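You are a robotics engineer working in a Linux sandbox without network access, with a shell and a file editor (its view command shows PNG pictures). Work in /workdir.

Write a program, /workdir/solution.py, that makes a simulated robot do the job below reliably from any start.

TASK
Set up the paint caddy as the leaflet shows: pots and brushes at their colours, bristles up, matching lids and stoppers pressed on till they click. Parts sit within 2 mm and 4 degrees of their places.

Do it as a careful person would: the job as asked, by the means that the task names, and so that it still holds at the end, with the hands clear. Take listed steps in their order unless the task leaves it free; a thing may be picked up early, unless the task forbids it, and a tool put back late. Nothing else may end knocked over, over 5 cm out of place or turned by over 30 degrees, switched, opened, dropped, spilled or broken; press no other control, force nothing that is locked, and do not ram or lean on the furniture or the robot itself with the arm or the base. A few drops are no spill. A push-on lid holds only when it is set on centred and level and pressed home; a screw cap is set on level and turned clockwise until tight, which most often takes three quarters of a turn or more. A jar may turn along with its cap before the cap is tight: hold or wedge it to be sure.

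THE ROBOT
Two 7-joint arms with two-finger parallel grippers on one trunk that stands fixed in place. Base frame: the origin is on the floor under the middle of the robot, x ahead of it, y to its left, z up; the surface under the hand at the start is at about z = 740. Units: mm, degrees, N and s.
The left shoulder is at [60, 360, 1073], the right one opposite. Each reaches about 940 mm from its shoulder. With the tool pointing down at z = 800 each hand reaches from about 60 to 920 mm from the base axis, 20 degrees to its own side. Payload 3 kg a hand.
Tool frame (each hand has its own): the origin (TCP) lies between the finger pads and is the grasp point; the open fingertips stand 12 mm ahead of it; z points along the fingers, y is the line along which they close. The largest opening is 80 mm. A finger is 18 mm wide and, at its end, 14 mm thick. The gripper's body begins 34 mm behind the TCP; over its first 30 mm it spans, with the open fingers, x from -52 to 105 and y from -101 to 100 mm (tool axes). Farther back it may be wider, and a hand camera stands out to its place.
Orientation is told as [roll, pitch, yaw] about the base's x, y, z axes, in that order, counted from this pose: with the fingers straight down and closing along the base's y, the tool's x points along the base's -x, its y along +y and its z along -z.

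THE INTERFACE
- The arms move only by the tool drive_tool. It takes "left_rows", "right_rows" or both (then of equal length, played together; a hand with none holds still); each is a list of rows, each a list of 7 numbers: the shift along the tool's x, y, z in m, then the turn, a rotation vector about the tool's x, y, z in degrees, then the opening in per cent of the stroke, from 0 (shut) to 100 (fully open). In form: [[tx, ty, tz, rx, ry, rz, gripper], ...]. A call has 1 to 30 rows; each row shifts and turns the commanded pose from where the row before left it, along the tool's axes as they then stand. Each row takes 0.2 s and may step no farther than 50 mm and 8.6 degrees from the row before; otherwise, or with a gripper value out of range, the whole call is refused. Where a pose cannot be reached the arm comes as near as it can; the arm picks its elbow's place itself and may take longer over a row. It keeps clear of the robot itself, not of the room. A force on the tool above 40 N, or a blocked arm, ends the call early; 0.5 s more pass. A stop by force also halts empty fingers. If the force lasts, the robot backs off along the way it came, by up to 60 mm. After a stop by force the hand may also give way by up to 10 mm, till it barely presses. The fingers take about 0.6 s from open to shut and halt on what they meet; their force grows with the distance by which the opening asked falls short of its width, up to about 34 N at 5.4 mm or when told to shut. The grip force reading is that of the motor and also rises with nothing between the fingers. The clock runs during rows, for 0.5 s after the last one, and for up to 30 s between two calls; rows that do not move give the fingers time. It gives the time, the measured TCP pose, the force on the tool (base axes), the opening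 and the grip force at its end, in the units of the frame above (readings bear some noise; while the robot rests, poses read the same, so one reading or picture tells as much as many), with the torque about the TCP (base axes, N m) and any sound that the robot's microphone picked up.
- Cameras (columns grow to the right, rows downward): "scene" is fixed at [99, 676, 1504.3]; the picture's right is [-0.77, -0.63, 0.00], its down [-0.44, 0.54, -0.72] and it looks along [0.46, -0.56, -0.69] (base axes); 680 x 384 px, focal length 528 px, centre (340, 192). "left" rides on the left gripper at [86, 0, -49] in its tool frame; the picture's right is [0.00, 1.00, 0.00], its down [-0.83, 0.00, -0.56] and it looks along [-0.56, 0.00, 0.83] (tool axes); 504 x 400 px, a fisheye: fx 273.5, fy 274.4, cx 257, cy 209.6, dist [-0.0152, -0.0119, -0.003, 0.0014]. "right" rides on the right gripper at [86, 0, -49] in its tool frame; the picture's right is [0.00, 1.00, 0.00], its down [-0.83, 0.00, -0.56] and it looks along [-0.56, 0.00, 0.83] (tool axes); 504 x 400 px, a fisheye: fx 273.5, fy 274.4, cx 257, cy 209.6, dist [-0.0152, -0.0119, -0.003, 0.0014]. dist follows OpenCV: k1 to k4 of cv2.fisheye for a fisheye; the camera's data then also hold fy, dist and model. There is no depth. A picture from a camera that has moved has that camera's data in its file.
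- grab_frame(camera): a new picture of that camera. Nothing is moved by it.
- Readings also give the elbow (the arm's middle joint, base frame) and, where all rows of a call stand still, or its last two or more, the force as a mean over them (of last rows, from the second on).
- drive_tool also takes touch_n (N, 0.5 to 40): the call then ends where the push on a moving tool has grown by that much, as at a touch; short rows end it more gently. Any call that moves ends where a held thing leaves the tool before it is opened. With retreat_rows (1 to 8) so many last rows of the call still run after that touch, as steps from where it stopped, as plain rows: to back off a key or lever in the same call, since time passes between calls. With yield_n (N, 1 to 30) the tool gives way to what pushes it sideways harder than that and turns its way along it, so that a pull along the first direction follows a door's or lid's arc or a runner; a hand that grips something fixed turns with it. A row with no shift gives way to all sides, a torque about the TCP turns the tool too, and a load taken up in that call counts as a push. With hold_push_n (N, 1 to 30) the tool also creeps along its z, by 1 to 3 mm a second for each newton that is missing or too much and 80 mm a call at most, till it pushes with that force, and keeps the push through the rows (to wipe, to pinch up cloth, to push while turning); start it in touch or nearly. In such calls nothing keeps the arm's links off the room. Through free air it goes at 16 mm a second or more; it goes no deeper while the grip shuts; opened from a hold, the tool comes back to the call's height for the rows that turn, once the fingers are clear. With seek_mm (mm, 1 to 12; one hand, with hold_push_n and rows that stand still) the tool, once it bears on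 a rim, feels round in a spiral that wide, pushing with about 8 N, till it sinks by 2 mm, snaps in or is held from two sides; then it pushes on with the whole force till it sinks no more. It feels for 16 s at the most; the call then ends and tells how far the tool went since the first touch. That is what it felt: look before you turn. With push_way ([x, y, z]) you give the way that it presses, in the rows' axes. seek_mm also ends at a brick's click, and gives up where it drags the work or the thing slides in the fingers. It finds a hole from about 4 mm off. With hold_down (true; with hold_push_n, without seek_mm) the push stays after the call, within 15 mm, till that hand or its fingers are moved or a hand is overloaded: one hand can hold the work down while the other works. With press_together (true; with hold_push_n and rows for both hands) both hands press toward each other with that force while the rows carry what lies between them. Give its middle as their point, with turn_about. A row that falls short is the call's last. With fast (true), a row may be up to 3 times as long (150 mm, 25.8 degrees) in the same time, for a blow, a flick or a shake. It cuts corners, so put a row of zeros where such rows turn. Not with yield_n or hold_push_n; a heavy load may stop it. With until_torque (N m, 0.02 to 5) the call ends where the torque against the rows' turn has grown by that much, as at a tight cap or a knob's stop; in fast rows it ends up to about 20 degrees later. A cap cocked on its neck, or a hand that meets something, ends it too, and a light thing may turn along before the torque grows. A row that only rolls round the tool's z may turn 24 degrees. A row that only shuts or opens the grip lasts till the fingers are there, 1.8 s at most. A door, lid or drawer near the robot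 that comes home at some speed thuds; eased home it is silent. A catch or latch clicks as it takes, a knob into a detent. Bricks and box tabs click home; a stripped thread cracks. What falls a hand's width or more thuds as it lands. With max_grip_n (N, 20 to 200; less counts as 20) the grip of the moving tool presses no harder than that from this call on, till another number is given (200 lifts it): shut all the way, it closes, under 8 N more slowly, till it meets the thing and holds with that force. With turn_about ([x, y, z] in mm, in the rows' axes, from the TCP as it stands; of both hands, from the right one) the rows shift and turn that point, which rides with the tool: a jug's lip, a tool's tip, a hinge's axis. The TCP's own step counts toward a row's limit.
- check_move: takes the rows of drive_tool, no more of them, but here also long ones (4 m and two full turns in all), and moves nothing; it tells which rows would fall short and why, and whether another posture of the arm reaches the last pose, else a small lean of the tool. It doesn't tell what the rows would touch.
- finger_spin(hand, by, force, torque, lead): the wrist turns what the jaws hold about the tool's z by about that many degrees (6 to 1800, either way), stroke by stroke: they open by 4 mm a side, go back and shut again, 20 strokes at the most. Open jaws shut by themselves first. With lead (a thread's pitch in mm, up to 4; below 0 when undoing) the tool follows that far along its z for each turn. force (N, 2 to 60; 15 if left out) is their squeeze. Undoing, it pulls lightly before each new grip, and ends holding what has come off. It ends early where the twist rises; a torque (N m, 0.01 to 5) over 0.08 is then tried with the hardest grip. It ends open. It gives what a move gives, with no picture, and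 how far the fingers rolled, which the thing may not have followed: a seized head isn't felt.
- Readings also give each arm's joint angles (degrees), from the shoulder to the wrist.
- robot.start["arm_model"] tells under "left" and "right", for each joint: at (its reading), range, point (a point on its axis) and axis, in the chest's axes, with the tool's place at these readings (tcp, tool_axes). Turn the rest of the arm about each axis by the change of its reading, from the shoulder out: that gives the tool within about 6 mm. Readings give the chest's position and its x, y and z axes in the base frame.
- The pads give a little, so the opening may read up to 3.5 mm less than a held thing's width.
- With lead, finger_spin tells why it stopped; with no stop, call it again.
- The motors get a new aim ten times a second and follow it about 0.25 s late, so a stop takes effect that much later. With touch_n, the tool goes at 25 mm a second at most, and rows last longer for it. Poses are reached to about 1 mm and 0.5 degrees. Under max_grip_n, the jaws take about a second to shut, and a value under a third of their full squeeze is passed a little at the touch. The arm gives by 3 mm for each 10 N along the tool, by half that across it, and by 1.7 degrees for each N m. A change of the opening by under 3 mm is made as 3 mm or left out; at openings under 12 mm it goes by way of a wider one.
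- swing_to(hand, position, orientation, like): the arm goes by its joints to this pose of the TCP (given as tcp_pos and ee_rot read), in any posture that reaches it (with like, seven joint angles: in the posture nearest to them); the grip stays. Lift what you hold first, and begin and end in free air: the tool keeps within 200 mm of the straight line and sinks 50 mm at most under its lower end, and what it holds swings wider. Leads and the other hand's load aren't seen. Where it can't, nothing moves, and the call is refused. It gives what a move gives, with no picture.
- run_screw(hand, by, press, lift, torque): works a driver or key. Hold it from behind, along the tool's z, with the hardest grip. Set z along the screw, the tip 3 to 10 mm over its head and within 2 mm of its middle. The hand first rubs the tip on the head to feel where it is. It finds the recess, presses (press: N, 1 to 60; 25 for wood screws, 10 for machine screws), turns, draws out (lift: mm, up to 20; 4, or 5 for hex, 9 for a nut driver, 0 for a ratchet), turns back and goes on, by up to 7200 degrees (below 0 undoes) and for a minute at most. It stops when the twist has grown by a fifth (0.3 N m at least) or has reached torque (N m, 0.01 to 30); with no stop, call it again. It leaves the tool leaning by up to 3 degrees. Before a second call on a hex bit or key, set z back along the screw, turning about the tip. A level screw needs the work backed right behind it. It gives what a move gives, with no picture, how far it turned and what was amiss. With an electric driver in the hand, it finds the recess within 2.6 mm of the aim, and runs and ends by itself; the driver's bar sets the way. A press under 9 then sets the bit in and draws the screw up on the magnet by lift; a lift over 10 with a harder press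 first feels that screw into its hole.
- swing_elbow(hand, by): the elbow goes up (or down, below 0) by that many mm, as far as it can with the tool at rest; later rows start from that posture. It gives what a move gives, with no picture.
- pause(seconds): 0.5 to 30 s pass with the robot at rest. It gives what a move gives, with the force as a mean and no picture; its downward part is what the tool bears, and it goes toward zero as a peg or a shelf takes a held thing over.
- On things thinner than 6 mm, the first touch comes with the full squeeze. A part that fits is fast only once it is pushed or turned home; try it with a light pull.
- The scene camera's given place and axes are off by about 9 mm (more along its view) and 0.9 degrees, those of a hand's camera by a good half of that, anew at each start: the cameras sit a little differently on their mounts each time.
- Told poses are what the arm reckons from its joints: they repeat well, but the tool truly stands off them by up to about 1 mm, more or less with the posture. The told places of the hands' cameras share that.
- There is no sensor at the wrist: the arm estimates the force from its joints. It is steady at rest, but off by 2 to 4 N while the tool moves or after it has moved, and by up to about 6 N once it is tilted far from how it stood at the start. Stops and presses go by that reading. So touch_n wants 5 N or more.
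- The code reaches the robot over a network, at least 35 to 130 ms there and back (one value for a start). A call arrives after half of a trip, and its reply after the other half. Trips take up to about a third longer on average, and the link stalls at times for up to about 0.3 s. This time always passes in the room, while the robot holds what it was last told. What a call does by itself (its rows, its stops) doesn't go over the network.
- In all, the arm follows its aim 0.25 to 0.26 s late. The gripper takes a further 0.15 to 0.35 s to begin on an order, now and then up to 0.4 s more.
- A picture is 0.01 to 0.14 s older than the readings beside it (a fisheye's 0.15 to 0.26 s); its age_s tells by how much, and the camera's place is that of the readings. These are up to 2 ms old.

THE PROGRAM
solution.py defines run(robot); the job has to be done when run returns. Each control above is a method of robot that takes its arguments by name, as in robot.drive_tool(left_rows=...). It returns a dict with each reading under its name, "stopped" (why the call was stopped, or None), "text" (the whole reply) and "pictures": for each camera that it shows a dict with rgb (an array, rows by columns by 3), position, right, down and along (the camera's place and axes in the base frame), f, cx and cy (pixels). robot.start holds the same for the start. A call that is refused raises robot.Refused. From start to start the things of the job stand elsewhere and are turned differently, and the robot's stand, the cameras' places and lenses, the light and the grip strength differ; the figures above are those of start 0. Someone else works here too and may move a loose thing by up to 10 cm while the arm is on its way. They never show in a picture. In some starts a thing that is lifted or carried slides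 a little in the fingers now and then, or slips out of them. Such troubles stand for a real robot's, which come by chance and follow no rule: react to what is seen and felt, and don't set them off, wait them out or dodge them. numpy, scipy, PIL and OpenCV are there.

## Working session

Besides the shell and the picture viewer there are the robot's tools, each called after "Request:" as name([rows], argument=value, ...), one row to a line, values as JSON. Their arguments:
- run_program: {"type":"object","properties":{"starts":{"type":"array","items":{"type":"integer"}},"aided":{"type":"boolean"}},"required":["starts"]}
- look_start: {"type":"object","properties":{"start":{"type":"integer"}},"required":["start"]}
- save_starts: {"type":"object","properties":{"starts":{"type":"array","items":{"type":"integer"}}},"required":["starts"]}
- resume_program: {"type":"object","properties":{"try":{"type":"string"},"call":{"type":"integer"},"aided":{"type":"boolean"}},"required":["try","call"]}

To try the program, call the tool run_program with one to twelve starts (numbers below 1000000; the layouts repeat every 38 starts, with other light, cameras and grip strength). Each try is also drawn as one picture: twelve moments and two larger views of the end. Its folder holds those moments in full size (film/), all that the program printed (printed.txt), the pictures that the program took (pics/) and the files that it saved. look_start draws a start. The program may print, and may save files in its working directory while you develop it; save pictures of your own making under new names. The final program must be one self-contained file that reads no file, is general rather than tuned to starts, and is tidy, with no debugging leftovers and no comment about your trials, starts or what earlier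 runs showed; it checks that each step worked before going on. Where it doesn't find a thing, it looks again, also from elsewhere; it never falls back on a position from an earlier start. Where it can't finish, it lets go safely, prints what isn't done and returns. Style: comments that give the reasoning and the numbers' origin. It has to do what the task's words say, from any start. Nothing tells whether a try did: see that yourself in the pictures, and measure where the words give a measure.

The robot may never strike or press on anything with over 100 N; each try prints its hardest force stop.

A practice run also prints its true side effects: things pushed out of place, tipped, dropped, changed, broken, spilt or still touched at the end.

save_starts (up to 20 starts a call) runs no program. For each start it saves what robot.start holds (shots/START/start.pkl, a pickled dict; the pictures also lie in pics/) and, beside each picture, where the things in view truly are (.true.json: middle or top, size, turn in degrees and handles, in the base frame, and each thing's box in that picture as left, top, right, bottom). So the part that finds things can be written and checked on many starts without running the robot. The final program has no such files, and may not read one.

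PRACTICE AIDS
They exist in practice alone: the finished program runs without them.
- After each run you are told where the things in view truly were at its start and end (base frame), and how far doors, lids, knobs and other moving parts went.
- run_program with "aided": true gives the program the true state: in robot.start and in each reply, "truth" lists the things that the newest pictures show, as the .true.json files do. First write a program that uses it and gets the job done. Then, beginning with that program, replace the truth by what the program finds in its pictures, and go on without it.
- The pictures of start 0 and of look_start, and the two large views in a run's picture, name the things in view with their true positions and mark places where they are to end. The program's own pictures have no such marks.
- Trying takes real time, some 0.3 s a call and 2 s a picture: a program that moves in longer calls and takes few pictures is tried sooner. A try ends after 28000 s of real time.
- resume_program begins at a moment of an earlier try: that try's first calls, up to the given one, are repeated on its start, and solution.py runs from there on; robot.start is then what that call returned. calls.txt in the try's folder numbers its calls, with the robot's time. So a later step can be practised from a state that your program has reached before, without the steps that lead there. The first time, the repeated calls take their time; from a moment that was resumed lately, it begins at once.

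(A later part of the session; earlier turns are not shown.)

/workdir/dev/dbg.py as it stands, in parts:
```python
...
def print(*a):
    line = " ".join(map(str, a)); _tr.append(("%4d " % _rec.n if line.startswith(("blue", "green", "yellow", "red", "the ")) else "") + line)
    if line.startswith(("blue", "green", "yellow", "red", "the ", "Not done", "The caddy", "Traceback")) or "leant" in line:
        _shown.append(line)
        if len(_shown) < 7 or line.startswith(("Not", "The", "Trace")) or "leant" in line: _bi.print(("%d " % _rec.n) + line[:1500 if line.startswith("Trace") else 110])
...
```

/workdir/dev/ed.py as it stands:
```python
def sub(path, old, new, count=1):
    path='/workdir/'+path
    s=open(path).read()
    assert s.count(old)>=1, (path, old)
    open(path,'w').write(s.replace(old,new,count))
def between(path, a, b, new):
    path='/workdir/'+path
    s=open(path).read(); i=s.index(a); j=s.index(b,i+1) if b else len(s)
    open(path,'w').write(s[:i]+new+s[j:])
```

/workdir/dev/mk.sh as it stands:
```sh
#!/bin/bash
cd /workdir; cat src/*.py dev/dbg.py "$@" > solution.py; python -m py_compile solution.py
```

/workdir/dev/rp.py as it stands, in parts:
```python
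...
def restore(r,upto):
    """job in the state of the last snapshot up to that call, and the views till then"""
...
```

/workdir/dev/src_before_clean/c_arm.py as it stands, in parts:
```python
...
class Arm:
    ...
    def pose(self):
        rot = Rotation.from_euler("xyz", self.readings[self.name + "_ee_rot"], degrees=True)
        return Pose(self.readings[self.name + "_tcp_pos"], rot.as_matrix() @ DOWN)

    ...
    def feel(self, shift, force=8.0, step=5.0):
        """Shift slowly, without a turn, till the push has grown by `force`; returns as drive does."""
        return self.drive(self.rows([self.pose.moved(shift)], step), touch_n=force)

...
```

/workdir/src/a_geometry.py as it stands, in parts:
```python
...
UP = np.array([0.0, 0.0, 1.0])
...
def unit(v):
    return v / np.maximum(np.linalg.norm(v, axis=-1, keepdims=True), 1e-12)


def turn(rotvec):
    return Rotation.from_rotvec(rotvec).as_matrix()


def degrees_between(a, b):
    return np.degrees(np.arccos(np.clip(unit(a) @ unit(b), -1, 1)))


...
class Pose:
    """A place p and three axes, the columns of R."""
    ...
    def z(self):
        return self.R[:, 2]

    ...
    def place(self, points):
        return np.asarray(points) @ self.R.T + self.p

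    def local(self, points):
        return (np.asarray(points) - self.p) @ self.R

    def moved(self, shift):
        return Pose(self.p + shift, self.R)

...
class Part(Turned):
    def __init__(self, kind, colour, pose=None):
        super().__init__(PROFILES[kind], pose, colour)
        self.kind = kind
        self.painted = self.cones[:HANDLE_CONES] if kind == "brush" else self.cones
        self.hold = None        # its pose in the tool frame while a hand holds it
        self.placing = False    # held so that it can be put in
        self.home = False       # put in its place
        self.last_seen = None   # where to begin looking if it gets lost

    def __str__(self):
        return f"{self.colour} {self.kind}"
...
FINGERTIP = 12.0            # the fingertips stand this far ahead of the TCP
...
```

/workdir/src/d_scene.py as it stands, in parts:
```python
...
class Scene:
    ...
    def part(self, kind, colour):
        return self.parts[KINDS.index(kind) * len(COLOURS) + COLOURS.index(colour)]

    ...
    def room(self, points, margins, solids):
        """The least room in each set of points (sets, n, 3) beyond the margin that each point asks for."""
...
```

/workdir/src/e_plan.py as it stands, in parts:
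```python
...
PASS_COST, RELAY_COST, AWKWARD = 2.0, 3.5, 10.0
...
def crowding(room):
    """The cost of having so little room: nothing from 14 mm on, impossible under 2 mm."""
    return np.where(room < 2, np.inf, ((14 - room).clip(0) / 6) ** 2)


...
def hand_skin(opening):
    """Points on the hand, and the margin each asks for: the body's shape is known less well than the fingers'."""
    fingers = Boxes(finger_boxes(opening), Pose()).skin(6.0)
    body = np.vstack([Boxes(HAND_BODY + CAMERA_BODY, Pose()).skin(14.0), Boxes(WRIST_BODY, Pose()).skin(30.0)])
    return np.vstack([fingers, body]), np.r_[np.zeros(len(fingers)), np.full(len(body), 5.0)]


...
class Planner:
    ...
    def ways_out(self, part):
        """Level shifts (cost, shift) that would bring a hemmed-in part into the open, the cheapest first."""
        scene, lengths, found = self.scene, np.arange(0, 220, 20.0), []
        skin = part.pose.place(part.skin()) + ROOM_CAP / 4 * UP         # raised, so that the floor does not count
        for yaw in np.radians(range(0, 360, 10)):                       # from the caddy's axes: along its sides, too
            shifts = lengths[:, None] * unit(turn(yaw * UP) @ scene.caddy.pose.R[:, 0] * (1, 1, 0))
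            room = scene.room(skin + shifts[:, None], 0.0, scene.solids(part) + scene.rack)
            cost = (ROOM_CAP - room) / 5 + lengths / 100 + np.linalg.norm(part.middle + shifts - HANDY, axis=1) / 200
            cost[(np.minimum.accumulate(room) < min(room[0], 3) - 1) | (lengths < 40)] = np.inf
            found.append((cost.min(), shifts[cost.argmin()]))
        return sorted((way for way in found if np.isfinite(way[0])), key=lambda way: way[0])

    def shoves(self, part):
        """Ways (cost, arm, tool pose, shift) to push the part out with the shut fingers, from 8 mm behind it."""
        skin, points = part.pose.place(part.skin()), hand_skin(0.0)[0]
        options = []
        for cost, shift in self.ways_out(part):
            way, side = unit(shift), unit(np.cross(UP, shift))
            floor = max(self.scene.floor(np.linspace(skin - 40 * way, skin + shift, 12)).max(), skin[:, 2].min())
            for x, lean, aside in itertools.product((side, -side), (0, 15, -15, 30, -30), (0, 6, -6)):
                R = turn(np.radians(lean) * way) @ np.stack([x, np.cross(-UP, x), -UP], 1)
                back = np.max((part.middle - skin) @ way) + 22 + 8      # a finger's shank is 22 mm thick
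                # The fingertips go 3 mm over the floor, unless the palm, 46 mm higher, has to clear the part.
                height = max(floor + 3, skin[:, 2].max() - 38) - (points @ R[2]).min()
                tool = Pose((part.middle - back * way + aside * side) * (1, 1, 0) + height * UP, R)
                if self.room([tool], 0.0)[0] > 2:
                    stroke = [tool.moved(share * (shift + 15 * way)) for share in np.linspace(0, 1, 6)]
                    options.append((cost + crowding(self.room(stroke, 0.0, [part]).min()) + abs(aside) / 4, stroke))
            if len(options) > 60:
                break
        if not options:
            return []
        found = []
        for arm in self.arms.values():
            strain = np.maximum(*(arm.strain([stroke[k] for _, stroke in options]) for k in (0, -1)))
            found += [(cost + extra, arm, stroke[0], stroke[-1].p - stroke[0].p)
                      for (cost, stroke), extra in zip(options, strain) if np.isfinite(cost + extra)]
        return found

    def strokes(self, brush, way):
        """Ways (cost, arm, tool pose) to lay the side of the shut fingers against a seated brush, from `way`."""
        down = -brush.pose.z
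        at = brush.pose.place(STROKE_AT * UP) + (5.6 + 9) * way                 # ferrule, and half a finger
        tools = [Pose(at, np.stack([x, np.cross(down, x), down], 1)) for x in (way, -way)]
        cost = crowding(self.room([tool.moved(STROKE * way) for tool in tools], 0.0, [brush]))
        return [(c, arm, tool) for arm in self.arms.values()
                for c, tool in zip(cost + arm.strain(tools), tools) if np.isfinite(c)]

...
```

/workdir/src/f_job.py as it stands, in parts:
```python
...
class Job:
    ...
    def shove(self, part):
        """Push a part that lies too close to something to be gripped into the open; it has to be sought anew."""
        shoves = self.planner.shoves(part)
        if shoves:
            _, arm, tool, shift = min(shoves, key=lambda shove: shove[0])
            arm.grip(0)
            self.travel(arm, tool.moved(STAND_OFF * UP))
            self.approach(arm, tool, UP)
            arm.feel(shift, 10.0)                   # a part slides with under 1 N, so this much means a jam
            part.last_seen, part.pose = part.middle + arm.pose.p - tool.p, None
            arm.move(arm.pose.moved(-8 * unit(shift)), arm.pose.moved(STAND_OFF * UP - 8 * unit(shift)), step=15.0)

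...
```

```bash
cd /workdir; cat src/d_scene.py; cat src/c_arm.py
```

```text
# ------------------------------------------------------------------------------------------------- scene

ROOM_CAP = 40.0             # more room than this makes no difference
HANDY = np.array([470.0, 0.0, TABLE_Z])         # a place that both hands reach with ease
GOOD_FIT = 0.5              # share of an outline that has to lie on edges; glare and shade may hide the rest
# The rack under a brush, in the brush's frame with x up: its floor and two notched rails; measured in pictures.
RACK = [(-18.5, -14, -25, 25, 27.5, 89.5), (-18.5, 0.5, -25, 25, 27.5, 37.5), (-18.5, 0.5, -25, 25, 79.5, 89.5)]


def x_up(pose):
    """The same pose of a turned part, rolled so that its x is as upright as can be."""
    return pose.spun(np.arctan2(pose.R[2, 1], pose.R[2, 0]))


class Scene:
    """What is known of the table and of the things on it. A part whose pose is None has to be sought."""
    CELL = 5.0

    def __init__(self):
        self.caddy = None
        self.parts = [Part(kind, colour) for kind in KINDS for colour in COLOURS]
        self.rack = []
        self.leaflet_x = np.inf
        self.grid = plan_grid(self.CELL) + TABLE_Z * UP
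        self.bare = np.zeros(self.grid.shape[:2], bool)

    def part(self, kind, colour):
        return self.parts[KINDS.index(kind) * len(COLOURS) + COLOURS.index(colour)]

    def solids(self, *skip):
        """The caddy and the parts that rest somewhere."""
        things = [self.caddy] + [part for part in self.parts if not part.hold]
        return [thing for thing in things if thing and thing.pose and thing not in skip]

    def map_table(self, views):
        """Mark where the views show the bare, pale green table."""
        seen, green = np.zeros((2,) + self.bare.shape)
        for view in views:
            near = np.linalg.norm(self.grid - view.eye.p, axis=-1) < 480
            near[near] = view.sees(self.grid[near], self.solids())
            r, g, b = sample(view.rgb, view.pixels(self.grid[near])).T
            seen[near] += 1
            green[near] += (r > 0.62 * g) & (r < 0.92 * g) & (b > 0.62 * g) & (b < 0.93 * g)
        bare = cv2.medianBlur((green > 0.5 * seen).astype(np.uint8), 5)
        self.bare = np.where(seen > 0, bare > 0, self.bare)

    def floor(self, points):
        """The mat's height, or the table's where it is bare for 10 mm round."""
        # Spots under 35 mm wide are parts or their shadows, not the mat.
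        bare = cv2.morphologyEx(self.bare.astype(np.uint8), cv2.MORPH_CLOSE, np.ones((7, 7)))
        clear = cv2.erode(bare, np.ones((5, 5))).astype(np.float32)
        return MAT_Z - (MAT_Z - TABLE_Z) * sample(clear, ((points - self.grid[0, 0]) / self.CELL)[..., 1::-1])

    def room(self, points, margins, solids):
        """The least room in each set of points (sets, n, 3) beyond the margin that each point asks for."""
        x, _, z = np.moveaxis(points, -1, 0)
        # The floor is known better than the things, so the fingertips may come four times closer to it.
        room = np.minimum(4 * (z - self.floor(points) - 2 * margins), ROOM_CAP)
        leaflet = (self.leaflet_x - x) * np.sin(LEAFLET_SLOPE) + (z - TABLE_Z) * np.cos(LEAFLET_SLOPE)
        room = np.minimum(room, leaflet - 4 - margins)
        margins = np.broadcast_to(margins, room.shape)
        squares = np.sum(points ** 2, -1)
        for solid in solids:
            middle = solid.middle
            near = squares - 2 * points @ middle < (solid.extent + ROOM_CAP) ** 2 - middle @ middle
            room[near] = np.minimum(room[near], solid.gap(points[near]) - margins[near])
        return room.min(-1)

    def free_spot(self, part):
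        """A bare piece of table for this part that both hands reach, as far from other things as need be."""
        room = cv2.distanceTransform(np.pad(self.bare, 1).astype(np.uint8), cv2.DIST_L2, 5)[1:-1, 1:-1] * self.CELL
        room = room - part.length / 2 * (part.kind == "brush") - part.radius
        for solid in self.solids(part) + self.rack:
            room = np.minimum(room, solid.gap(self.grid + 10 * UP) - part.extent - 25)
        cost = np.linalg.norm(self.grid - HANDY, axis=-1) + 4 * (35 - room).clip(0)
        cost[room < 8] = np.inf
        at = np.unravel_index(cost.argmin(), cost.shape)
        return self.grid[at] if cost[at] < 400 else None

    def set_caddy(self, pose):
        self.caddy.pose = pose
        for part in self.parts:
            if part.home:
                part.pose = self.caddy.seat(part)

    def is_gone(self, thing, views):
        """Whether near views that should show the thing's paint show none."""
        painted = []
        for view in views:
            P, n, paints = thing.outline(view.eye.p)
            if not len(P):
                continue
            P = P - 2.5 * n
            seen = view.sees(P, self.solids(thing)) & (np.linalg.norm(P - view.eye.p, axis=1) < 330)
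            for k in np.unique(paints[seen]):
                painted.extend(sample(view.paint[k], view.pixels(P[seen & (paints == k)])) > 0.1)
        return len(painted) > 40 and np.mean(painted) < 0.45

    def refit(self, part, views):
        """Fit a resting part from a rough pose in the nearest views; returns how well it fits."""
        others = self.solids(part)
        probe = part.pose.place([(0, 0, 0), (0, 0, part.painted[-1][3])])
        views = sorted((v for v in views if v.sees(probe, others).any()),
                       key=lambda v: np.linalg.norm(v.eye.p - part.middle))[:5]
        if len(views) < 2:
            return 0.0
        agree = fit(part, views, others, [8, 5, 3], [8, 8, 4, 7, 7, 7])
        if agree < 0.2:
            return 0.0
        if part.kind == "brush":
            slide_along(part, views, others)
            fit(part, views, others, [5, 3], [4, 4, 4, 3, 3, 3])
        tilt = 7.0
        if degrees_between(part.pose.z, UP) < 3.5:              # within the fit's error of standing level
            part.pose, tilt = part.pose.nudged(0, swing(part.pose.z, UP), part.middle), 0.01
        agree = fit(part, views, others, [2, 1.2], [3, 3, 3, tilt, tilt, 5])
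        # The wood is yellowish in the shade, so the caddy's own edges could pass for a yellow part's.
        skin = part.pose.place(part.skin())
        supported = TABLE_Z - 5 < skin[:, 2].min() < MAT_Z + 24 or self.caddy.gap(part.middle) < 90
        return agree if supported and not self.caddy.buries(skin) else 0.0

    def reorient(self, part, views):
        """A squat part has much the same outline whichever way it points, so try its axis all round."""
        middle, others = part.middle, self.solids(part)
        best = (self.refit(part, views) + 0.03, part.pose)
        part.pose = None
        for tilt, count in ((0, 1), (35, 5), (70, 9), (110, 9), (145, 5), (180, 1)):
            for yaw in np.radians(np.arange(count) * 360 / count):
                axis = turn(yaw * UP) @ turn([0, np.radians(tilt), 0]) @ UP
                guess = part.at(Pose.along(middle - axis * part.length / 2, axis))
                if fit(guess, views, others, [5, 4, 3], [4, 4, 4, 20, 20, 20]) > best[0] - 0.25:
                    best = max(best, (self.refit(guess, views), guess.pose), key=lambda b: b[0])
        part.pose = best[1]

    def orient_hollow(self, part, views):
        """A pot or a lid has much the same outline either way up; its hollow end tells which way it is."""
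        hollow, others = HOLLOW_AT[part.kind], self.solids(part)

        def votes():
            return hollowness(part, hollow, views, others) - hollowness(part, part.length - hollow, views, others)

        believed, to_beat = part.pose, votes() + 0.05           # half of one view's vote, against chance
        part.pose = part.turned_over()
        if self.refit(part, views) < GOOD_FIT or votes() < to_beat:
            part.pose = believed

    def measure(self, part, views):
        """Bring the part and its neighbours up to date from near views; the newest view has to agree."""
        if self.refit(part, views) < GOOD_FIT:
            self.search(part, views)
        if part.pose and part.kind == "stopper":
            self.reorient(part, views)
        if part.pose and part.kind in HOLLOW_AT:
            self.orient_hollow(part, views)
        if part.pose and not self.confirms(part, views[-1]):
            part.pose = None
        self.notice_changes(views[-2:], but=part)

    def confirms(self, thing, view):
        """Whether this view by itself shows the thing where it is believed to be."""
        return fit(copy.copy(thing), [view], self.solids(thing), [1.5], [0.5] * 6) > 0.35

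    def search(self, part, views):
        """Look for a part among the patches of its colour that nothing else accounts for."""
        part.pose = None
        known = [s for s in self.solids() + self.caddy.rings() if s.colour == part.colour]
        top = self.caddy.pose.p[2]
        candidates = []
        for view in views:
            for rays in view.patches(part.colour, known):
                supports = [MAT_Z - 2] + [MAT_Z + 12] * (part.kind == "brush")
                if np.isfinite(self.caddy.depth(view.eye.p, rays.mean(0))):
                    supports += [top] + [top + SEAT[part.kind] + 5] * (part.kind != "brush")
                candidates += guesses(part, view, rays, supports)
        best, tried = (GOOD_FIT, None), []
        for _, pose in sorted(candidates, key=lambda c: -c[0] - 0.1 * (c[1].z[2] > 0.9)):
            guess = part.at(pose)
            if guess.middle[0] > self.leaflet_x or any(
                    np.linalg.norm(guess.middle - t.middle) < 7 and degrees_between(pose.z, t.pose.z) < 20
                    for t in tried):
                continue
            tried.append(part.at(pose))
            agree = self.refit(guess, views) + 0.05 * (guess.pose.z[2] > 0.9)
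            if agree > best[0]:
                best = (agree, guess.pose)
            if best[0] > 0.85 or len(tried) > 14:
                break
        part.pose = best[1]
        if part.pose and part.kind == "brush":
            self.orient_brush(part, views)
        return part.pose is not None

    def orient_brush(self, brush, views):
        """The handle looks alike both ways round; the bristles tell which end is which."""
        flipped = brush.at(brush.turned_over())
        others = self.solids(brush)
        if bristle_contrast(flipped, views, others) > bristle_contrast(brush, views, others):
            brush.pose = flipped.pose
        on_rack = abs(brush.middle[2] - MAT_Z - 18.5) < 4 and abs(brush.pose.z[2]) < 0.1
        if on_rack and all(np.linalg.norm(piece.pose.p - brush.pose.p) > 20 for piece in self.rack):
            self.rack.append(Boxes(RACK, x_up(brush.pose)))

    def notice_changes(self, views, but=None):
        """Loose parts may be moved at any time: seek those that are gone, or still missing, in these views."""
        for part in self.parts:
            if part is not but and not part.home and not part.hold and (not part.pose or self.is_gone(part, views)):
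                self.search(part, views)

    def confirm_hold(self, part, tool, views):
        """Whether a held part sits as believed, which is known to about 0.7 mm; takes over the small correction."""
        seen, views = part.at(part.pose), [view.unladen() for view in views]
        agree = fit(seen, views, self.solids(), [3, 1.5, 1], [0.7, 0.4, 0.7, 0.5, 1.5, 0.5], tool)
        if agree < 0.6 or np.linalg.norm(seen.middle - part.middle) > 2 or seen.pose.degrees_to(part.pose) > 2:
            return False
        part.pose, part.hold = seen.pose, tool.inverse() @ seen.pose
        return True

    def refit_hold(self, part, tool, views):
        """Fit a held part that may have slid down or been pushed up; it stays in the plane between the jaws."""
        best, views = (0.4, None), [view.unladen() for view in views]
        for slid in (0, 8, -8, 16):
            seen = part.at(part.pose.moved(-slid * UP))
            if part.kind == "brush":
                slide_along(seen, views, self.solids())
            agree = fit(seen, views, self.solids(), [7, 4, 2, 1], [2, 0.5, 3, 0.7, 4, 0.7], tool)
            best = max(best, (agree - 0.1 * (slid != 0), seen.pose), key=lambda b: b[0])
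            if agree > 0.7:
                break
        if best[1]:
            part.pose, part.hold = best[1], tool.inverse() @ best[1]
        return bool(best[1])

    def track_caddy(self, views):
        """Follow the small shifts that pushing parts in gives the caddy; returns how well it fits."""
        seen = Caddy(self.caddy.pose)
        agree = fit(seen, views, self.solids(self.caddy), [6, 4, 2, 1], [4, 4, 0.01, 0.01, 0.01, 1.5], seen.pose)
        if agree > 0.35:
            self.set_caddy(seen.pose)
        return agree

    def seen_at_seat(self, part, views):
        """The part as the views show it near its place; None if they show too little of it to tell."""
        seat = self.caddy.seat(part)
        seen = part.at(seat)
        others = self.solids(part) + [ring for ring in self.caddy.rings() if ring.colour == part.colour]
        # A brush's foot is caught in its hole, and the rest of it can only lean.
        spread, frame = ([0.5, 0.5, 2, 3, 3, 0.01], seat) if part.kind == "brush" else ([2, 2, 2, 2, 2, 0.01], None)
        return seen if fit(seen, views, others, [5, 3, 2, 1], spread, frame) >= 0.4 else None

    def is_amiss(self, part, views):
        """Whether the views show that the part is not in its place; the limits allow for the fit's own error."""
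        if self.is_gone(part, views):
            return True
        seen = self.seen_at_seat(part, views)
        return bool(seen) and (np.linalg.norm(seen.pose.p - part.pose.p) > 3.5
                               or degrees_between(seen.pose.z, part.pose.z) > 5)

    def leaning(self, views):
        """The brushes whose middle stands off its place by nearly the 2 mm allowed, and the way of each."""
        ways = {}
        for brush in self.parts:
            seen = brush.kind == "brush" and brush.home and self.seen_at_seat(brush, views)
            if seen and np.linalg.norm((seen.middle - brush.middle)[:2]) > 1.7:
                ways[brush] = seen.pose.z
        return ways


# -------------------------------------------------------------------------------------------------- arms

DOWN = np.diag([-1.0, 1.0, -1.0])       # the tool's axes at roll = pitch = yaw = 0
FULL_OPENING = 80.0
ROW_DEGREES = 7.5                       # a row may turn 8.6 degrees
YAW_MIDDLE = np.radians(-65)            # the left wrist's range lies about this yaw; mirrored for the right
WRIST_BACK = 240.0                      # from the TCP to where the forearm meets the wrist
GIVE = 0.3                              # mm per N that the arm gives along the tool


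def unpack(marks):
    """Places and axes from marks: (x, y, z, lean about x, lean about y, yaw), in which paths are straight."""
    flat = marks.reshape(-1, 6)
    R = turn(flat[:, 3:] * (1, 1, 0)) @ turn(flat[:, 3:] * UP) @ DOWN
    return marks[..., :3], R.reshape(marks.shape[:-1] + (3, 3))


class Arm:
    """One arm: its kinematics, its camera and the calls that move it."""

    def __init__(self, robot, name, readings):
        self.robot, self.name, self.readings = robot, name, readings        # both arms share the readings
        self.camera = Camera(robot.start["pictures"][name])
        self.model = {k: np.array(v, float) for k, v in robot.start["arm_model"][name].items()}
        self.opening = FULL_OPENING
        self.load = None
        self.clicked = False                                                # a push fit was heard to snap home
        self.park = Pose((400, 570 * SIDE[name], 1000), DOWN)               # beside the work, out of its way
        self.rest = self.follow(self.joints[None], self.route([self.pose, self.park])[:, None])[0][0]

    @property
    def pose(self):
        rot = Rotation.from_euler("xyz", self.readings[self.name + "_ee_rot"], degrees=True)
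        return Pose(self.readings[self.name + "_tcp_pos"], rot.as_matrix() @ DOWN)

    @property
    def joints(self):
        return np.array(self.readings[self.name + "_joint angles"], float)

    @property
    def width(self):
        return self.readings[self.name + "_width"]

    @property
    def force(self):
        return np.array(self.readings[self.name + "_force"], float)

    def solids(self, pose=None):
        """Fingers, hand, camera and wrist, where they are or would be."""
        return [Boxes(boxes, pose or self.pose)
                for boxes in (finger_boxes(self.width), HAND_BODY, CAMERA_BODY, WRIST_BODY)]

    def forearm(self):
        elbow, wrist = np.array(self.readings[self.name + "_elbow"]), self.pose.place(-WRIST_BACK * UP)
        return Turned([(70, 70, 0, np.linalg.norm(wrist - elbow))], Pose.along(elbow, wrist - elbow))

    def mark(self, pose):
        lean = swing(-UP, pose.z)
        level = turn(-lean) @ pose.R @ DOWN
        middle = YAW_MIDDLE * SIDE[self.name]
        yaw = (np.arctan2(level[1, 0], level[0, 0]) - middle + np.pi) % (2 * np.pi) - np.pi + middle
        return np.r_[pose.p, lean[:2], yaw]

    def route(self, poses, step=40.0):
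        """Marks one row apart through these poses, the first one included."""
        marks = [self.mark(pose) for pose in poses]
        out = [marks[0][None]]
        for a, b in zip(marks, marks[1:]):
            n = max(np.linalg.norm(b[:3] - a[:3]) / step, np.degrees(np.linalg.norm(b[3:] - a[3:])) / ROW_DEGREES)
            out.append(np.linspace(a, b, max(int(np.ceil(n)), 1) + 1)[1:])
        return np.vstack(out)

    def follow(self, joints, marks):
        """Play routes (steps, routes, 6) with least joint motion, as the robot does.

        Returns the last joint angles and a strain for each route: 0 when easy, 1 close to a joint's limit
        or to a stretched elbow, inf when out of reach.
        """
        m = self.model
        chest, axes = np.array(self.readings["chest position"]), np.array(self.readings["chest axes"]).T
        low, high = m["range"].T.copy()
        low[3] = 27.0                                   # at this reading the elbow is fully stretched
        joints = np.array(joints, float)
        missed = np.zeros(len(joints), bool)
        for k, (p, R) in enumerate(zip(*unpack(np.concatenate([marks, marks[[-1] * 4]])))):
            A, t = np.tile(axes, (len(joints), 1, 1)), np.tile(chest, (len(joints), 1))
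            ways, points = [], []
            for j in range(7):
                ways.append(A @ m["axis"][j])
                points.append(A @ m["point"][j] + t)
                A = A @ turn(np.radians(joints[:, j:j + 1] - m["at"][j]) * m["axis"][j])
                t = points[-1] - A @ m["point"][j]
            tcp, ways = A @ m["tcp"] + t, np.stack(ways, 1)
            # A radian counts as 300 mm.
            J = np.concatenate([np.cross(ways, tcp[:, None] - np.stack(points, 1)), 300 * ways], -1)
            twist = Rotation.from_matrix(R @ (A @ m["tool_axes"].T).transpose(0, 2, 1)).as_rotvec()
            error = np.hstack([p - tcp, 300 * twist])
            step = J @ np.linalg.solve(J.transpose(0, 2, 1) @ J + 150 * np.eye(6), error[..., None])
            joints = np.clip(joints + np.degrees(step[..., 0]).clip(-25, 25), low, high)
            missed |= np.linalg.norm(error, axis=1) > (150 if k < len(marks) + 3 else 3)
        margin = np.minimum(joints - low, high - joints)
        strain = (((32 - margin).clip(0) / 22) ** 2).sum(1)
        return joints, np.where(missed | (margin.min(1) < 10), np.inf, strain)

    def strain(self, poses):
        """The strain of reaching each pose from the parking place."""
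        marks = np.array([self.mark(pose) for pose in poses])
        strain = self.follow(np.tile(self.rest, (len(marks), 1)), np.linspace(self.mark(self.park), marks, 16))[1]
        near_seam = np.abs(marks[:, 5] - YAW_MIDDLE * SIDE[self.name]) > np.radians(160)
        return np.where(near_seam, np.inf, strain)

    def rows(self, poses, step, most=None):
        """Rows count from the measured pose, so each call also takes out what the last one fell short by."""
        marks = self.route([self.pose] + list(poses), step)
        if most and len(marks) > most + 1:
            marks = marks[np.linspace(0, len(marks) - 1, most + 1).round().astype(int)]
        p, R = unpack(marks)
        shifts = np.einsum("nji,nj->ni", R[:-1], np.diff(p, axis=0)) / 1000
        turns = Rotation.from_matrix(R[:-1].transpose(0, 2, 1) @ R[1:]).as_rotvec(degrees=True)
        return [row + self.still()[0][6:] for row in np.hstack([shifts, turns]).tolist()]

    def still(self, count=1):
        return [[0.0] * 6 + [float(100 * self.opening / FULL_OPENING)]] * count

    def drive(self, rows, **options):
        """Play rows; returns why they were stopped, or None."""
        stopped = None
        while rows and not stopped:
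            reply = self.robot.drive_tool(**{self.name + "_rows": rows[:30]}, **options)
            self.readings.update(reply)
            stopped, rows = reply["stopped"], rows[30:]
            self.clicked |= "snap" in str(reply.get("heard"))
        if self.load:
            self.load.pose = self.pose @ self.load.hold
        return stopped

    def reaches(self, poses):
        reply = self.robot.check_move(**{self.name + "_rows": self.rows(poses, 40.0, most=30)})
        return "fall short" not in reply["text"]

    def move(self, *poses, step=40.0):
        """Through free air; two still rows let the arm come to rest, as a fisheye's picture is 0.26 s old."""
        stopped = self.drive(self.rows(poses, step) + self.still(2))
        if stopped:
            raise Trouble(f"the {self.name} arm was stopped: {stopped}")
        if np.linalg.norm(self.pose.p - poses[-1].p) > 25:
            raise Trouble(f"the {self.name} arm fell short")

    def feel(self, shift, force=8.0, step=5.0):
        """Shift slowly, without a turn, till the push has grown by `force`; returns as drive does."""
        return self.drive(self.rows([self.pose.moved(shift)], step), touch_n=force)

    def seek(self, way, force):
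        """Let the robot feel for the hole that the held part has just missed, and push it in along `way`."""
        return self.drive(self.still(10), hold_push_n=force, seek_mm=4.0, push_way=(way @ self.pose.R).tolist())

    def grip(self, opening):
        self.opening = min(opening, FULL_OPENING)
        self.drive(self.still())

    def reset_posture(self):
        """Long runs of rows let the elbow wander; from the parking place it can swing back."""
        if np.abs(self.joints - self.rest).max() > 25 or np.linalg.norm(self.pose.p - self.park.p) > 30:
            self.readings.update(self.robot.swing_to(
                hand=self.name, position=self.park.p.tolist(), orientation=[0, 0, 0], like=self.rest.tolist()))
```

```bash
cd /workdir; for s in 39 41 206; do echo == $s; grep -n "the shoves\|the dropped\|yellow brush:\|Not done" runs/028_start$s/printed.txt | cut -c1-220 | head -30; done
```

```text
== 39
1:79 the dropped yellow brush [-67.4  50.7 -23.6] err [ 0.7  0.6 -0.5] tilt 89/90
2:104 the dropped blue stopper [-156.5 -100.1  -23.7] err [-317.5   89.8   -5.5] tilt 0/0
7:1075 Not done: ['yellow brush'] []
== 41
1:80 the dropped yellow brush [-67.4  49.6 -23.3] err [-0.8 -1.2  0.1] tilt 89/90
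2:105 the dropped blue stopper [-75.  -99.5 -18.5] err [-195.8  -19.8   -0.2] tilt 0/0
7:1100 Not done: ['yellow brush'] []
== 206
1:87 the dropped yellow brush [-67.7  51.4 -24.2] err [-1.   0.5  1.8] tilt 90/90
2:114 the dropped blue stopper [ -77.4 -110.6  -16.9] err [-164.1   68.4    2.9] tilt 6/0
7:1108 Not done: [] []
```

```bash
cd /workdir/dev; cat > t29.py <<'E'
exec(open('rp.py').read())
for r,n in (('028_start39',762),('028_start41',787),('028_start206',772)):
    job,V,log=restore(r,n); s=job.scene; pl=job.planner; p=s.part('brush','yellow')
    W=pl.ways_out(p); print(r,s.caddy.pose.local(p.middle),p.pose.z@s.caddy.pose.R,[(round(c,1),(w@s.caddy.pose.R).round().tolist()[:2]) for c,w in W ])
    skin,points=p.pose.place(p.skin()),hand_skin(0.0)[0]
    for c,shift in W:
        way,side=unit(shift),unit(np.cross(UP,shift))
        if abs(way@p.pose.z)<0.98: continue
        floor=max(s.floor(np.linspace(skin-40*way,skin+shift,12)).max(),skin[:,2].min()); out=[]
        print(' way',(shift@s.caddy.pose.R).round(),'floor',floor,skin[:,2].min())
        for k,x in enumerate((side,-side)):
          for lean in (0,15,-15,22,-22,30,-30,40,-40):
            row=[]
            for aside in (0,4,-4,6,-6,8,-8):
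                R=turn(np.radians(lean)*way)@np.stack([x,np.cross(-UP,x),-UP],1)
                back=np.max((p.middle-skin)@way)+30; h=max(floor+3,skin[:,2].max()-38)-(points@R[2]).min()
                tool=Pose((p.middle-back*way+aside*side-FINGERTIP*R[:,2])*(1,1,0)+h*UP,R)
                st=[tool.moved(q*(shift+15*way)) for q in np.linspace(0,1,6)]
                row.append((aside,round(float(pl.room([tool],0.0)[0]),1),round(float(pl.room(st,0.0,[p]).min()),1)))
            row=[x for x in row if min(x[1:])>0]
            if row: print('   x',k,'lean',lean,row)
E
python t29.py
```

```text
028_start39 [-67.62  50.15 -24.52] [ 0.   -1.    0.01] [(np.float64(1.1), [-39.0, -7.0]), (np.float64(1.2), [-40.0, -0.0]), (np.float64(1.2), [-39.0, -46.0]), (np.float64(1.2), [-46.0, -39.0]), (np.float64(1.2), [-39.0, 7.0]), (np.float64(1.2), [-52.0, -30.0]), (np.float64(1.2), [-40.0, -69.0]), (np.float64(1.3), [-56.0, -21.0]), (np.float64(1.4), [-41.0, -113.0]), (np.float64(1.5), [-38.0, 14.0]), (np.float64(1.5), [-52.0, 30.0]), (np.float64(1.6), [-46.0, 39.0]), (np.float64(1.6), [-39.0, 46.0]), (np.float64(1.9), [-40.0, 69.0]), (np.float64(2.5), [-41.0, 113.0]), (np.float64(3.0), [-35.0, -197.0]), (np.float64(3.8), [-35.0, 197.0]), (np.float64(7.0), [0.0, 200.0]), (np.float64(8.8), [-0.0, -40.0])]
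 way [ -35. -197.    0.] floor 746.0 745.4023608833048
 way [-35. 197.  -0.] floor 746.0 745.4023608833048
 way [  0. 200.  -0.] floor 746.0 745.4023608833048
   x 0 lean -22 [(4, 3.3, 3.3), (6, 5.0, 4.7), (8, 5.8, 5.5)]
   x 1 lean -22 [(4, 2.5, 2.3), (6, 2.5, 2.3), (8, 2.5, 2.3)]
   x 1 lean -30 [(4, 3.9, 3.9), (6, 5.9, 5.9), (8, 7.9, 7.9)]
   x 1 lean -40 [(0, 0.8, 0.8), (4, 4.8, 4.8), (6, 6.8, 6.8), (8, 8.8, 8.8)]
 way [ -0. -40.   0.] floor 746.0 745.4023608833048
   x 0 lean 22 [(-4, 3.3, 2.3), (-6, 5.3, 2.3), (-8, 7.3, 2.3)]
   x 0 lean 30 [(-4, 3.9, 3.9), (-6, 5.9, 5.9), (-8, 7.9, 7.9)]
   x 0 lean 40 [(0, 0.8, 0.8), (-4, 4.8, 4.8), (-6, 6.8, 6.8), (-8, 8.8, 8.8)]
   x 1 lean 22 [(-4, 3.3, 3.3), (-6, 5.3, 4.7), (-8, 7.3, 5.5)]
028_start41 [-66.55  49.95 -23.28] [-0.    1.    0.01] [(np.float64(2.5), [-48.0, -132.0]), (np.float64(3.1), [-35.0, -20.0]), (np.float64(3.1), [-31.0, -26.0]), (np.float64(3.4), [-30.0, -52.0]), (np.float64(3.7), [-38.0, -14.0]), (np.float64(3.9), [-39.0, -46.0]), (np.float64(4.0), [-39.0, -7.0]), (np.float64(4.1), [-26.0, 31.0]), (np.float64(4.3), [-35.0, -197.0]), (np.float64(4.4), [-40.0, -0.0]), (np.float64(4.6), [-31.0, 26.0]), (np.float64(4.8), [-39.0, 7.0]), (np.float64(4.8), [-27.0, 75.0]), (np.float64(4.9), [-35.0, 20.0]), (np.float64(5.0), [-38.0, 14.0]), (np.float64(5.2), [-30.0, 52.0]), (np.float64(5.7), [-24.0, 138.0]), (np.float64(6.6), [0.0, 200.0]), (np.float64(9.1), [-0.0, -40.0])]
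 way [ -35. -197.    0.] floor 746.0213004441886 746.0213004441886
 way [-24. 138.  -0.] floor 746.0213004441886 746.0213004441886
 way [  0. 200.  -0.] floor 746.0213004441886 746.0213004441886
   x 1 lean -22 [(4, 2.2, 2.2), (6, 2.7, 2.6), (8, 2.7, 2.6)]
   x 1 lean -30 [(4, 2.8, 1.0), (6, 4.8, 0.8), (8, 6.8, 0.6)]
 way [ -0. -40.   0.] floor 746.0213004441886 746.0213004441886
   x 0 lean 22 [(-4, 2.2, 2.2), (-6, 4.2, 2.6), (-8, 6.2, 2.6)]
   x 0 lean 30 [(-4, 2.8, 2.8), (-6, 4.8, 4.8), (-8, 6.7, 6.1)]
028_start206 [-67.12  51.49 -24.2 ] [0.01 1.   0.03] [(np.float64(0.7), [-39.0, -7.0]), (np.float64(0.7), [-40.0, 0.0]), (np.float64(0.8), [-39.0, 7.0]), (np.float64(1.0), [-56.0, 21.0]), (np.float64(1.0), [-52.0, 30.0]), (np.float64(1.1), [-46.0, 39.0]), (np.float64(1.3), [-39.0, 46.0]), (np.float64(1.4), [-40.0, 69.0]), (np.float64(3.4), [-34.0, 94.0]), (np.float64(3.6), [-35.0, -20.0]), (np.float64(3.6), [-38.0, -14.0]), (np.float64(3.6), [-31.0, -26.0]), (np.float64(3.6), [-26.0, -31.0]), (np.float64(3.8), [-30.0, -52.0]), (np.float64(4.0), [-27.0, -75.0]), (np.float64(5.0), [-24.0, -138.0]), (np.float64(5.3), [-24.0, 138.0]), (np.float64(6.4), [0.0, 200.0]), (np.float64(8.7), [-0.0, -40.0])]
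 way [ -24. -138.   -4.] floor 746.0 742.3658858585139
 way [-24. 138.   4.] floor 746.0 742.3658858585139
 way [  0. 200.   6.] floor 746.0 742.3658858585139
   x 0 lean -15 [(8, 0.5, 0.5)]
   x 0 lean -22 [(4, 2.8, 2.8), (6, 4.8, 4.8), (8, 6.5, 6.5)]
   x 1 lean -22 [(4, 2.8, 2.8), (6, 3.5, 3.5), (8, 3.4, 3.4)]
   x 1 lean -30 [(4, 3.3, 3.3), (6, 5.3, 5.3), (8, 7.3, 7.3)]
   x 1 lean -40 [(0, 0.2, 0.2), (4, 4.2, 4.2), (6, 6.2, 6.2), (8, 8.2, 8.2)]
 way [ -0. -40.  -1.] floor 746.0 742.3658858585139
   x 0 lean 15 [(-6, 4.4, 0.3)]
   x 0 lean 22 [(-4, 2.8, 2.8), (-6, 4.8, 4.8), (-8, 6.8, 6.8)]
   x 0 lean 30 [(-4, 3.3, 3.3), (-6, 5.3, 5.3), (-8, 7.3, 7.3)]
   x 0 lean 40 [(0, 0.2, 0.2), (-4, 4.2, 4.2), (-6, 6.2, 6.2), (-8, 8.2, 8.2)]
   x 1 lean 15 [(-4, 2.4, 2.4), (-6, 4.4, 3.2), (-8, 5.9, 4.1)]
   x 1 lean 22 [(-4, 2.8, 2.8), (-6, 4.8, 4.8), (-8, 6.8, 6.8)]
```

```bash
cd /workdir; ls runs/028_start206; cut -c1-260 runs/028_start206/printed.txt | head -20; cat dev/sum.sh; grep -n "shove\|yellow brush" runs/028_start206/*.txt | cut -c1-240 | head -60
```

```text
bare.png
calls.txt
film
film.png
log.pk
pics
printed.txt
snaps.pk
solution.py
trace.txt
87 the dropped yellow brush [-67.7  51.4 -24.2] err [-1.   0.5  1.8] tilt 90/90
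114 the dropped blue stopper [ -77.4 -110.6  -16.9] err [-164.1   68.4    2.9] tilt 6/0
160 the laid red lid [-0.05, 0.03, 1.0] err [-1.5  1.5 -1.1] tilt 3/180
202 the laid green pot [-0.01, 0.01, -1.0] err [-110.5 -476.1   -6.5] tilt 179/0
246 the laid blue pot [-1.0, 0.0, 0.03] err [-211.5 -404.1  -10.9] tilt 88/0
246 the staging is over
1108 Not done: [] []
#!/bin/bash
# condensed view of runs: dev/sum.sh 015
for d in /workdir/runs/$1*; do echo "== $(basename $d)"; grep -E "^ *[0-9]+ (blue|green|yellow|red|the )|Not done|Traceback|Error|NOT FOUND|survey|seek|\[[0-9]+ " $d/trace.txt | grep -v "heard: snap$" | grep -v "since the first touch: [^|]*$" | cut -c1-${W:-190} | head -${N:-30}; done
runs/028_start206/printed.txt:1:87 the dropped yellow brush [-67.7  51.4 -24.2] err [-1.   0.5  1.8] tilt 90/90
runs/028_start206/trace.txt:2:  57    85s PLAN yellow brush [738.5  85.9 764.6] left pass phi -90 lean/yaw [ 0.  0. -0.] cpu 1.1
runs/028_start206/trace.txt:4:  87 the dropped yellow brush [-67.7  51.4 -24.2] err [-1.   0.5  1.8] tilt 90/90
runs/028_start206/trace.txt:81: 564 the shoves blue stopper [581.2  77.7 758.9] [ 0.8 -0.3  0.5] 20 cpu 1.2 [(np.float64(7.8), 'left', array([95. ,  1.3,  0. ]))]
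runs/028_start206/trace.txt:116: 772 the shoves yellow brush [419.6  85.  745.4] [-1. -0.  0.] 0 cpu 1.3 []
runs/028_start206/trace.txt:117: 772 yellow brush: no hand has the reach and the room for it
runs/028_start206/trace.txt:118: 782 the shoves yellow brush [419.5  84.8 745.9] [-1. -0.  0.] 1 cpu 1.4 [(np.float64(14.1), 'right', array([55. ,  1.4,  0. ]))]
runs/028_start206/trace.txt:119: 790 yellow brush: no hand has the reach and the room for it
runs/028_start206/trace.txt:120: 806 the shoves yellow brush [435.   85.4 746.1] [-1. -0.  0.] 0 cpu 1.6 []
runs/028_start206/trace.txt:121: 806 yellow brush: no hand has the reach and the room for it
runs/028_start206/trace.txt:122: 816 the shoves yellow brush [435.5  85.3 746.1] [-1. -0.  0.] 0 cpu 1.4 []
runs/028_start206/trace.txt:123: 816 yellow brush: no hand has the reach and the room for it
runs/028_start206/trace.txt:138: 928 the shoves yellow brush [434.8  85.5 745.9] [-1.  0.  0.] 1 cpu 1.3 [(np.float64(13.7), 'right', array([55. ,  1.3,  0. ]))]
runs/028_start206/trace.txt:139: 936 yellow brush: no hand has the reach and the room for it
runs/028_start206/trace.txt:140: 952 the shoves yellow brush [437.9  85.7 745.8] [-1.  0.  0.] 1 cpu 1.4 [(np.float64(13.8), 'right', array([55. ,  1.3,  0. ]))]
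runs/028_start206/trace.txt:141: 960 yellow brush: no hand has the reach and the room for it
runs/028_start206/trace.txt:142: 976 the shoves yellow brush [436.6  82.6 745.8] [-1.   0.1  0. ] 5 cpu 1.5 [(np.float64(13.0), 'left', array([-214.9,   -5. ,    0. ]))]
runs/028_start206/trace.txt:143: 987 yellow brush: no hand has the reach and the room for it
runs/028_start206/trace.txt:144: 994  1629s PLAN yellow brush [256.3  96.7 750.3] right pass phi -75 lean/yaw [ -4. -19. 169.] cpu 1.4
runs/028_start206/trace.txt:147:1006 yellow brush: there is less room round it than it seemed
runs/028_start206/trace.txt:148:1007  1653s PLAN yellow brush [259.3  95.2 746.3] right pass phi -90 lean/yaw [ -0.  -0. 169.] cpu 1.0
```

```bash
cd /workdir/dev; cat > e4.py <<'E'
exec(open('ed.py').read())
between('src/e_plan.py','    def shoves(self, part):','    def strokes(self','''    def shoves(self, part):
        """Ways (cost, arm, tool pose, shift) to push the part out with the shut fingers, from 8 mm behind it."""
        skin, points = part.pose.place(part.skin()), hand_skin(0.0)[0]
        options = []
        for cost, shift in self.ways_out(part):
            way, side = unit(shift), unit(np.cross(UP, shift))
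            floor = max(self.scene.floor(np.linspace(skin - 40 * way, skin + shift, 12)).max(), skin[:, 2].min())
            back = np.max((part.middle - skin) @ way) + 22 + 8          # a finger's shank is 22 mm thick
            # Along a wall the hand has to lean away from it; 5 mm aside, a fingertip still meets a brush's end.
            for x, lean, aside in itertools.product((side, -side), (0, 12, -12, 25, -25), (0, 5, -5)):
                R = turn(np.radians(lean) * way) @ np.stack([x, np.cross(-UP, x), -UP], 1)
                # The fingertips go 3 mm over the floor, unless the palm, 46 mm higher, has to clear the part.
                height = max(floor + 3, skin[:, 2].max() - 38) - (points @ R[2]).min()
                place = part.middle - back * way + aside * side - FINGERTIP * R[:, 2]
                tool = Pose(place * (1, 1, 0) + height * UP, R)
                if self.room([tool], 0.0)[0] > 2:
                    stroke = [tool.moved(share * (shift + 15 * way)) for share in np.linspace(0, 1, 6)]
                    tight = crowding(self.room(stroke, 0.0, [part]).min())
                    options += [(cost + tight + abs(aside) / 4, stroke)] * bool(np.isfinite(tight))
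            if len(options) > 60:
                break
        if not options:
            return []
        found = []
        for arm in self.arms.values():
            strain = np.maximum(*(arm.strain([stroke[k] for _, stroke in options]) for k in (0, -1)))
            found += [(cost + extra, arm, stroke[0], stroke[-1].p - stroke[0].p)
                      for (cost, stroke), extra in zip(options, strain) if np.isfinite(extra)]
        return found

''')
sub('src/e_plan.py','''            found.append((cost.min(), shifts[cost.argmin()]))
''','''            jams = sum(degrees_between(jam, shifts[-1]) < 35 for jam in part.jams)
            found.append((cost.min() + AWKWARD * jams, shifts[cost.argmin()]))
''')
sub('src/a_geometry.py','''        self.last_seen = None   # where to begin looking if it gets lost
''','''        self.last_seen = None   # where to begin looking if it gets lost
        self.jams = []          # ways along which it would not be pushed, as against the mat's edge
''')
sub('src/f_job.py','''            arm.feel(shift, 10.0)                   # a part slides with under 1 N, so this much means a jam
''','''            if arm.feel(shift, 10.0):               # a part slides with under 1 N, so this much means a jam
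                part.jams.append(shift)
''')
E
python e4.py; cat > t30.py <<'E'
exec(open('rp.py').read())
for r,n in (('028_start39',762),('028_start41',787),('028_start206',772),('028_start206',806)):
    job,V,log=restore(r,n); s=job.scene; pl=job.planner; p=s.part('brush','yellow')
    t=time.process_time(); S=sorted(pl.shoves(p),key=lambda b:b[0]); print(r,len(S),'cpu',time.process_time()-t)
    for c,a,tool,sh in S[:4]: print('  ',round(c,1),a.name,(sh@s.caddy.pose.R).round(),'lean',round(degrees_between(tool.z,-UP)),s.caddy.pose.local(tool.place(12*UP)).round(1))
job,V,log=restore('028_start206',564); s=job.scene; pl=job.planner; p=s.part('stopper','blue')
S=sorted(pl.shoves(p),key=lambda b:b[0]); print(len(S))
for c,a,tool,sh in S[:4]: print('  ',round(c,1),a.name,(sh@s.caddy.pose.R).round(),'lean',round(degrees_between(tool.z,-UP)),s.caddy.pose.local(tool.place(12*UP)).round(1))
E
python t30.py; ls ../runs | tail -12
```

```text
028_start39 3 cpu 1.5149118910000001
   10.8 right [  0. 215.  -0.] lean 25 [-72.6 -51.4 -24.1]
   12.5 right [ -0. -55.   0.] lean 25 [-72.6 151.7 -24.3]
   12.9 right [ -0. -55.   0.] lean 25 [-72.6 151.7 -24.3]
028_start41 3 cpu 1.6448953310000007
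   11.4 left [  0. 215.  -0.] lean 25 [-71.6 -51.6 -23.5]
   13.5 right [  0. -55.   0.] lean 25 [-71.6 151.5 -23.7]
   13.5 left [  0. -55.   0.] lean 25 [-71.6 151.5 -23.7]
028_start206 6 cpu 1.561897463000001
   10.4 left [  0. 215.   6.] lean 25 [-72.1 -50.1 -23.2]
   10.4 right [  0. 215.   6.] lean 25 [-72.1 -50.1 -23.2]
   10.4 right [  0. 215.   6.] lean 25 [-72.1 -50.1 -23.2]
   12.8 left [ -0. -55.  -2.] lean 25 [-72.1 152.9 -17.3]
028_start206 6 cpu 1.5287859610000005
   12.5 left [ -0. -55.  -2.] lean 25 [-72.8 137.1 -17.7]
   12.5 right [ -0. -55.  -2.] lean 25 [-72.8 137.1 -17.7]
   12.5 right [ -0. -55.  -2.] lean 25 [-72.8 137.1 -17.7]
   12.6 left [ 0. 55.  2.] lean 25 [-72.8 -66.  -23.7]
23
   6.4 left [ -0. -95.  -3.] lean 25 [-77.5 -66.5 -23.7]
   6.4 right [ -0. -95.  -3.] lean 25 [-77.5 -66.5 -23.7]
   7.0 right [ -0. -95.  -3.] lean 25 [-77.5 -66.5 -23.7]
   7.2 left [-37. 212.   6.] lean 25 [ -74.9 -154.3  -26.3]
024_start5011
024_start5012
024_start5013
024_start5014
024_start5015
025_start5014
025_start5015
026_start39
027_start5014
028_start206
028_start39
028_start41
```

```bash
cd /workdir/dev; sed -i 's/np.arange(0, 220, 20.0)/np.arange(0, 300, 20.0)/' ../src/e_plan.py; python t30.py; cd ..; dev/mk.sh dev/sc_hard.py
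```

```text
028_start39 3 cpu 1.307204584
   8.3 right [  0. 235.  -0.] lean 25 [-72.6 -51.4 -24.1]
   12.5 right [ -0. -55.   0.] lean 25 [-72.6 151.7 -24.3]
   12.9 right [ -0. -55.   0.] lean 25 [-72.6 151.7 -24.3]
028_start41 2 cpu 1.2474872979999994
   13.5 right [  0. -55.   0.] lean 25 [-71.6 151.5 -23.7]
   13.5 left [  0. -55.   0.] lean 25 [-71.6 151.5 -23.7]
028_start206 6 cpu 1.2015411470000004
   10.4 left [  0. 215.   6.] lean 25 [-72.1 -50.1 -23.2]
   10.4 right [  0. 215.   6.] lean 25 [-72.1 -50.1 -23.2]
   10.4 right [  0. 215.   6.] lean 25 [-72.1 -50.1 -23.2]
   12.8 left [ -0. -55.  -2.] lean 25 [-72.1 152.9 -17.3]
028_start206 6 cpu 1.1967003610000013
   11.8 left [  0. 235.   7.] lean 25 [-72.8 -66.  -23.7]
   11.8 right [  0. 235.   7.] lean 25 [-72.8 -66.  -23.7]
   11.8 right [  0. 235.   7.] lean 25 [-72.8 -66.  -23.7]
   12.5 left [ -0. -55.  -2.] lean 25 [-72.8 137.1 -17.7]
23
   6.1 left [-48. 271.   8.] lean 25 [ -74.9 -154.3  -26.3]
   6.1 right [-48. 271.   8.] lean 25 [ -74.9 -154.3  -26.3]
   6.1 right [-48. 271.   8.] lean 25 [ -74.9 -154.3  -26.3]
   6.4 left [ -0. -95.  -3.] lean 25 [-77.5 -66.5 -23.7]
```

```bash
cd /workdir/dev; cat > e5.py <<'E'
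exec(open('ed.py').read())
sub('src/e_plan.py','np.arange(0, 300, 20.0)','np.arange(0, part.length + 160, 20.0)')
sub('src/e_plan.py','''            found.append((cost.min() + AWKWARD * jams, shifts[cost.argmin()]))
''','''            found += [(cost[i] + AWKWARD * jams, shifts[i]) for i in cost.argsort()[:3]]
''')
E
python e5.py; python t30.py; cd ..; dev/mk.sh dev/sc_hard.py
```

```text
028_start39 8 cpu 3.298973875
   8.3 right [  0. 235.  -0.] lean 25 [-72.6 -51.4 -24.1]
   8.6 right [  0. 255.  -0.] lean 25 [-72.6 -51.4 -24.1]
   9.2 right [  0. 275.  -0.] lean 25 [-72.6 -51.4 -24.1]
   10.8 right [  -0. -315.    0.] lean 25 [-72.6 151.7 -24.3]
028_start41 5 cpu 2.9419449260000006
   12.3 left [  -0. -315.    0.] lean 25 [-71.6 151.5 -23.7]
   13.5 right [  0. -55.   0.] lean 25 [-71.6 151.5 -23.7]
   13.5 left [  0. -55.   0.] lean 25 [-71.6 151.5 -23.7]
   13.7 right [ -0. -75.   0.] lean 25 [-71.6 151.5 -23.7]
028_start206 17 cpu 3.221722676999999
   10.4 left [  0. 215.   6.] lean 25 [-72.1 -50.1 -23.2]
   10.4 right [  0. 215.   6.] lean 25 [-72.1 -50.1 -23.2]
   10.4 right [  0. 215.   6.] lean 25 [-72.1 -50.1 -23.2]
   10.5 right [  0. 235.   7.] lean 25 [-72.1 -50.1 -23.2]
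028_start206 17 cpu 3.275415848999998
   11.8 left [  0. 235.   7.] lean 25 [-72.8 -66.  -23.7]
   11.8 right [  0. 235.   7.] lean 25 [-72.8 -66.  -23.7]
   11.8 right [  0. 235.   7.] lean 25 [-72.8 -66.  -23.7]
   12.1 right [  0. 255.   8.] lean 25 [-72.8 -66.  -23.7]
69
   6.4 left [ -0. -95.  -3.] lean 25 [-77.5 -66.5 -23.7]
   6.4 right [ -0. -95.  -3.] lean 25 [-77.5 -66.5 -23.7]
   7.0 right [ -0. -95.  -3.] lean 25 [-77.5 -66.5 -23.7]
   7.2 left [ -0. -95.  -3.] lean 25 [-82.5 -66.5 -23.7]
```

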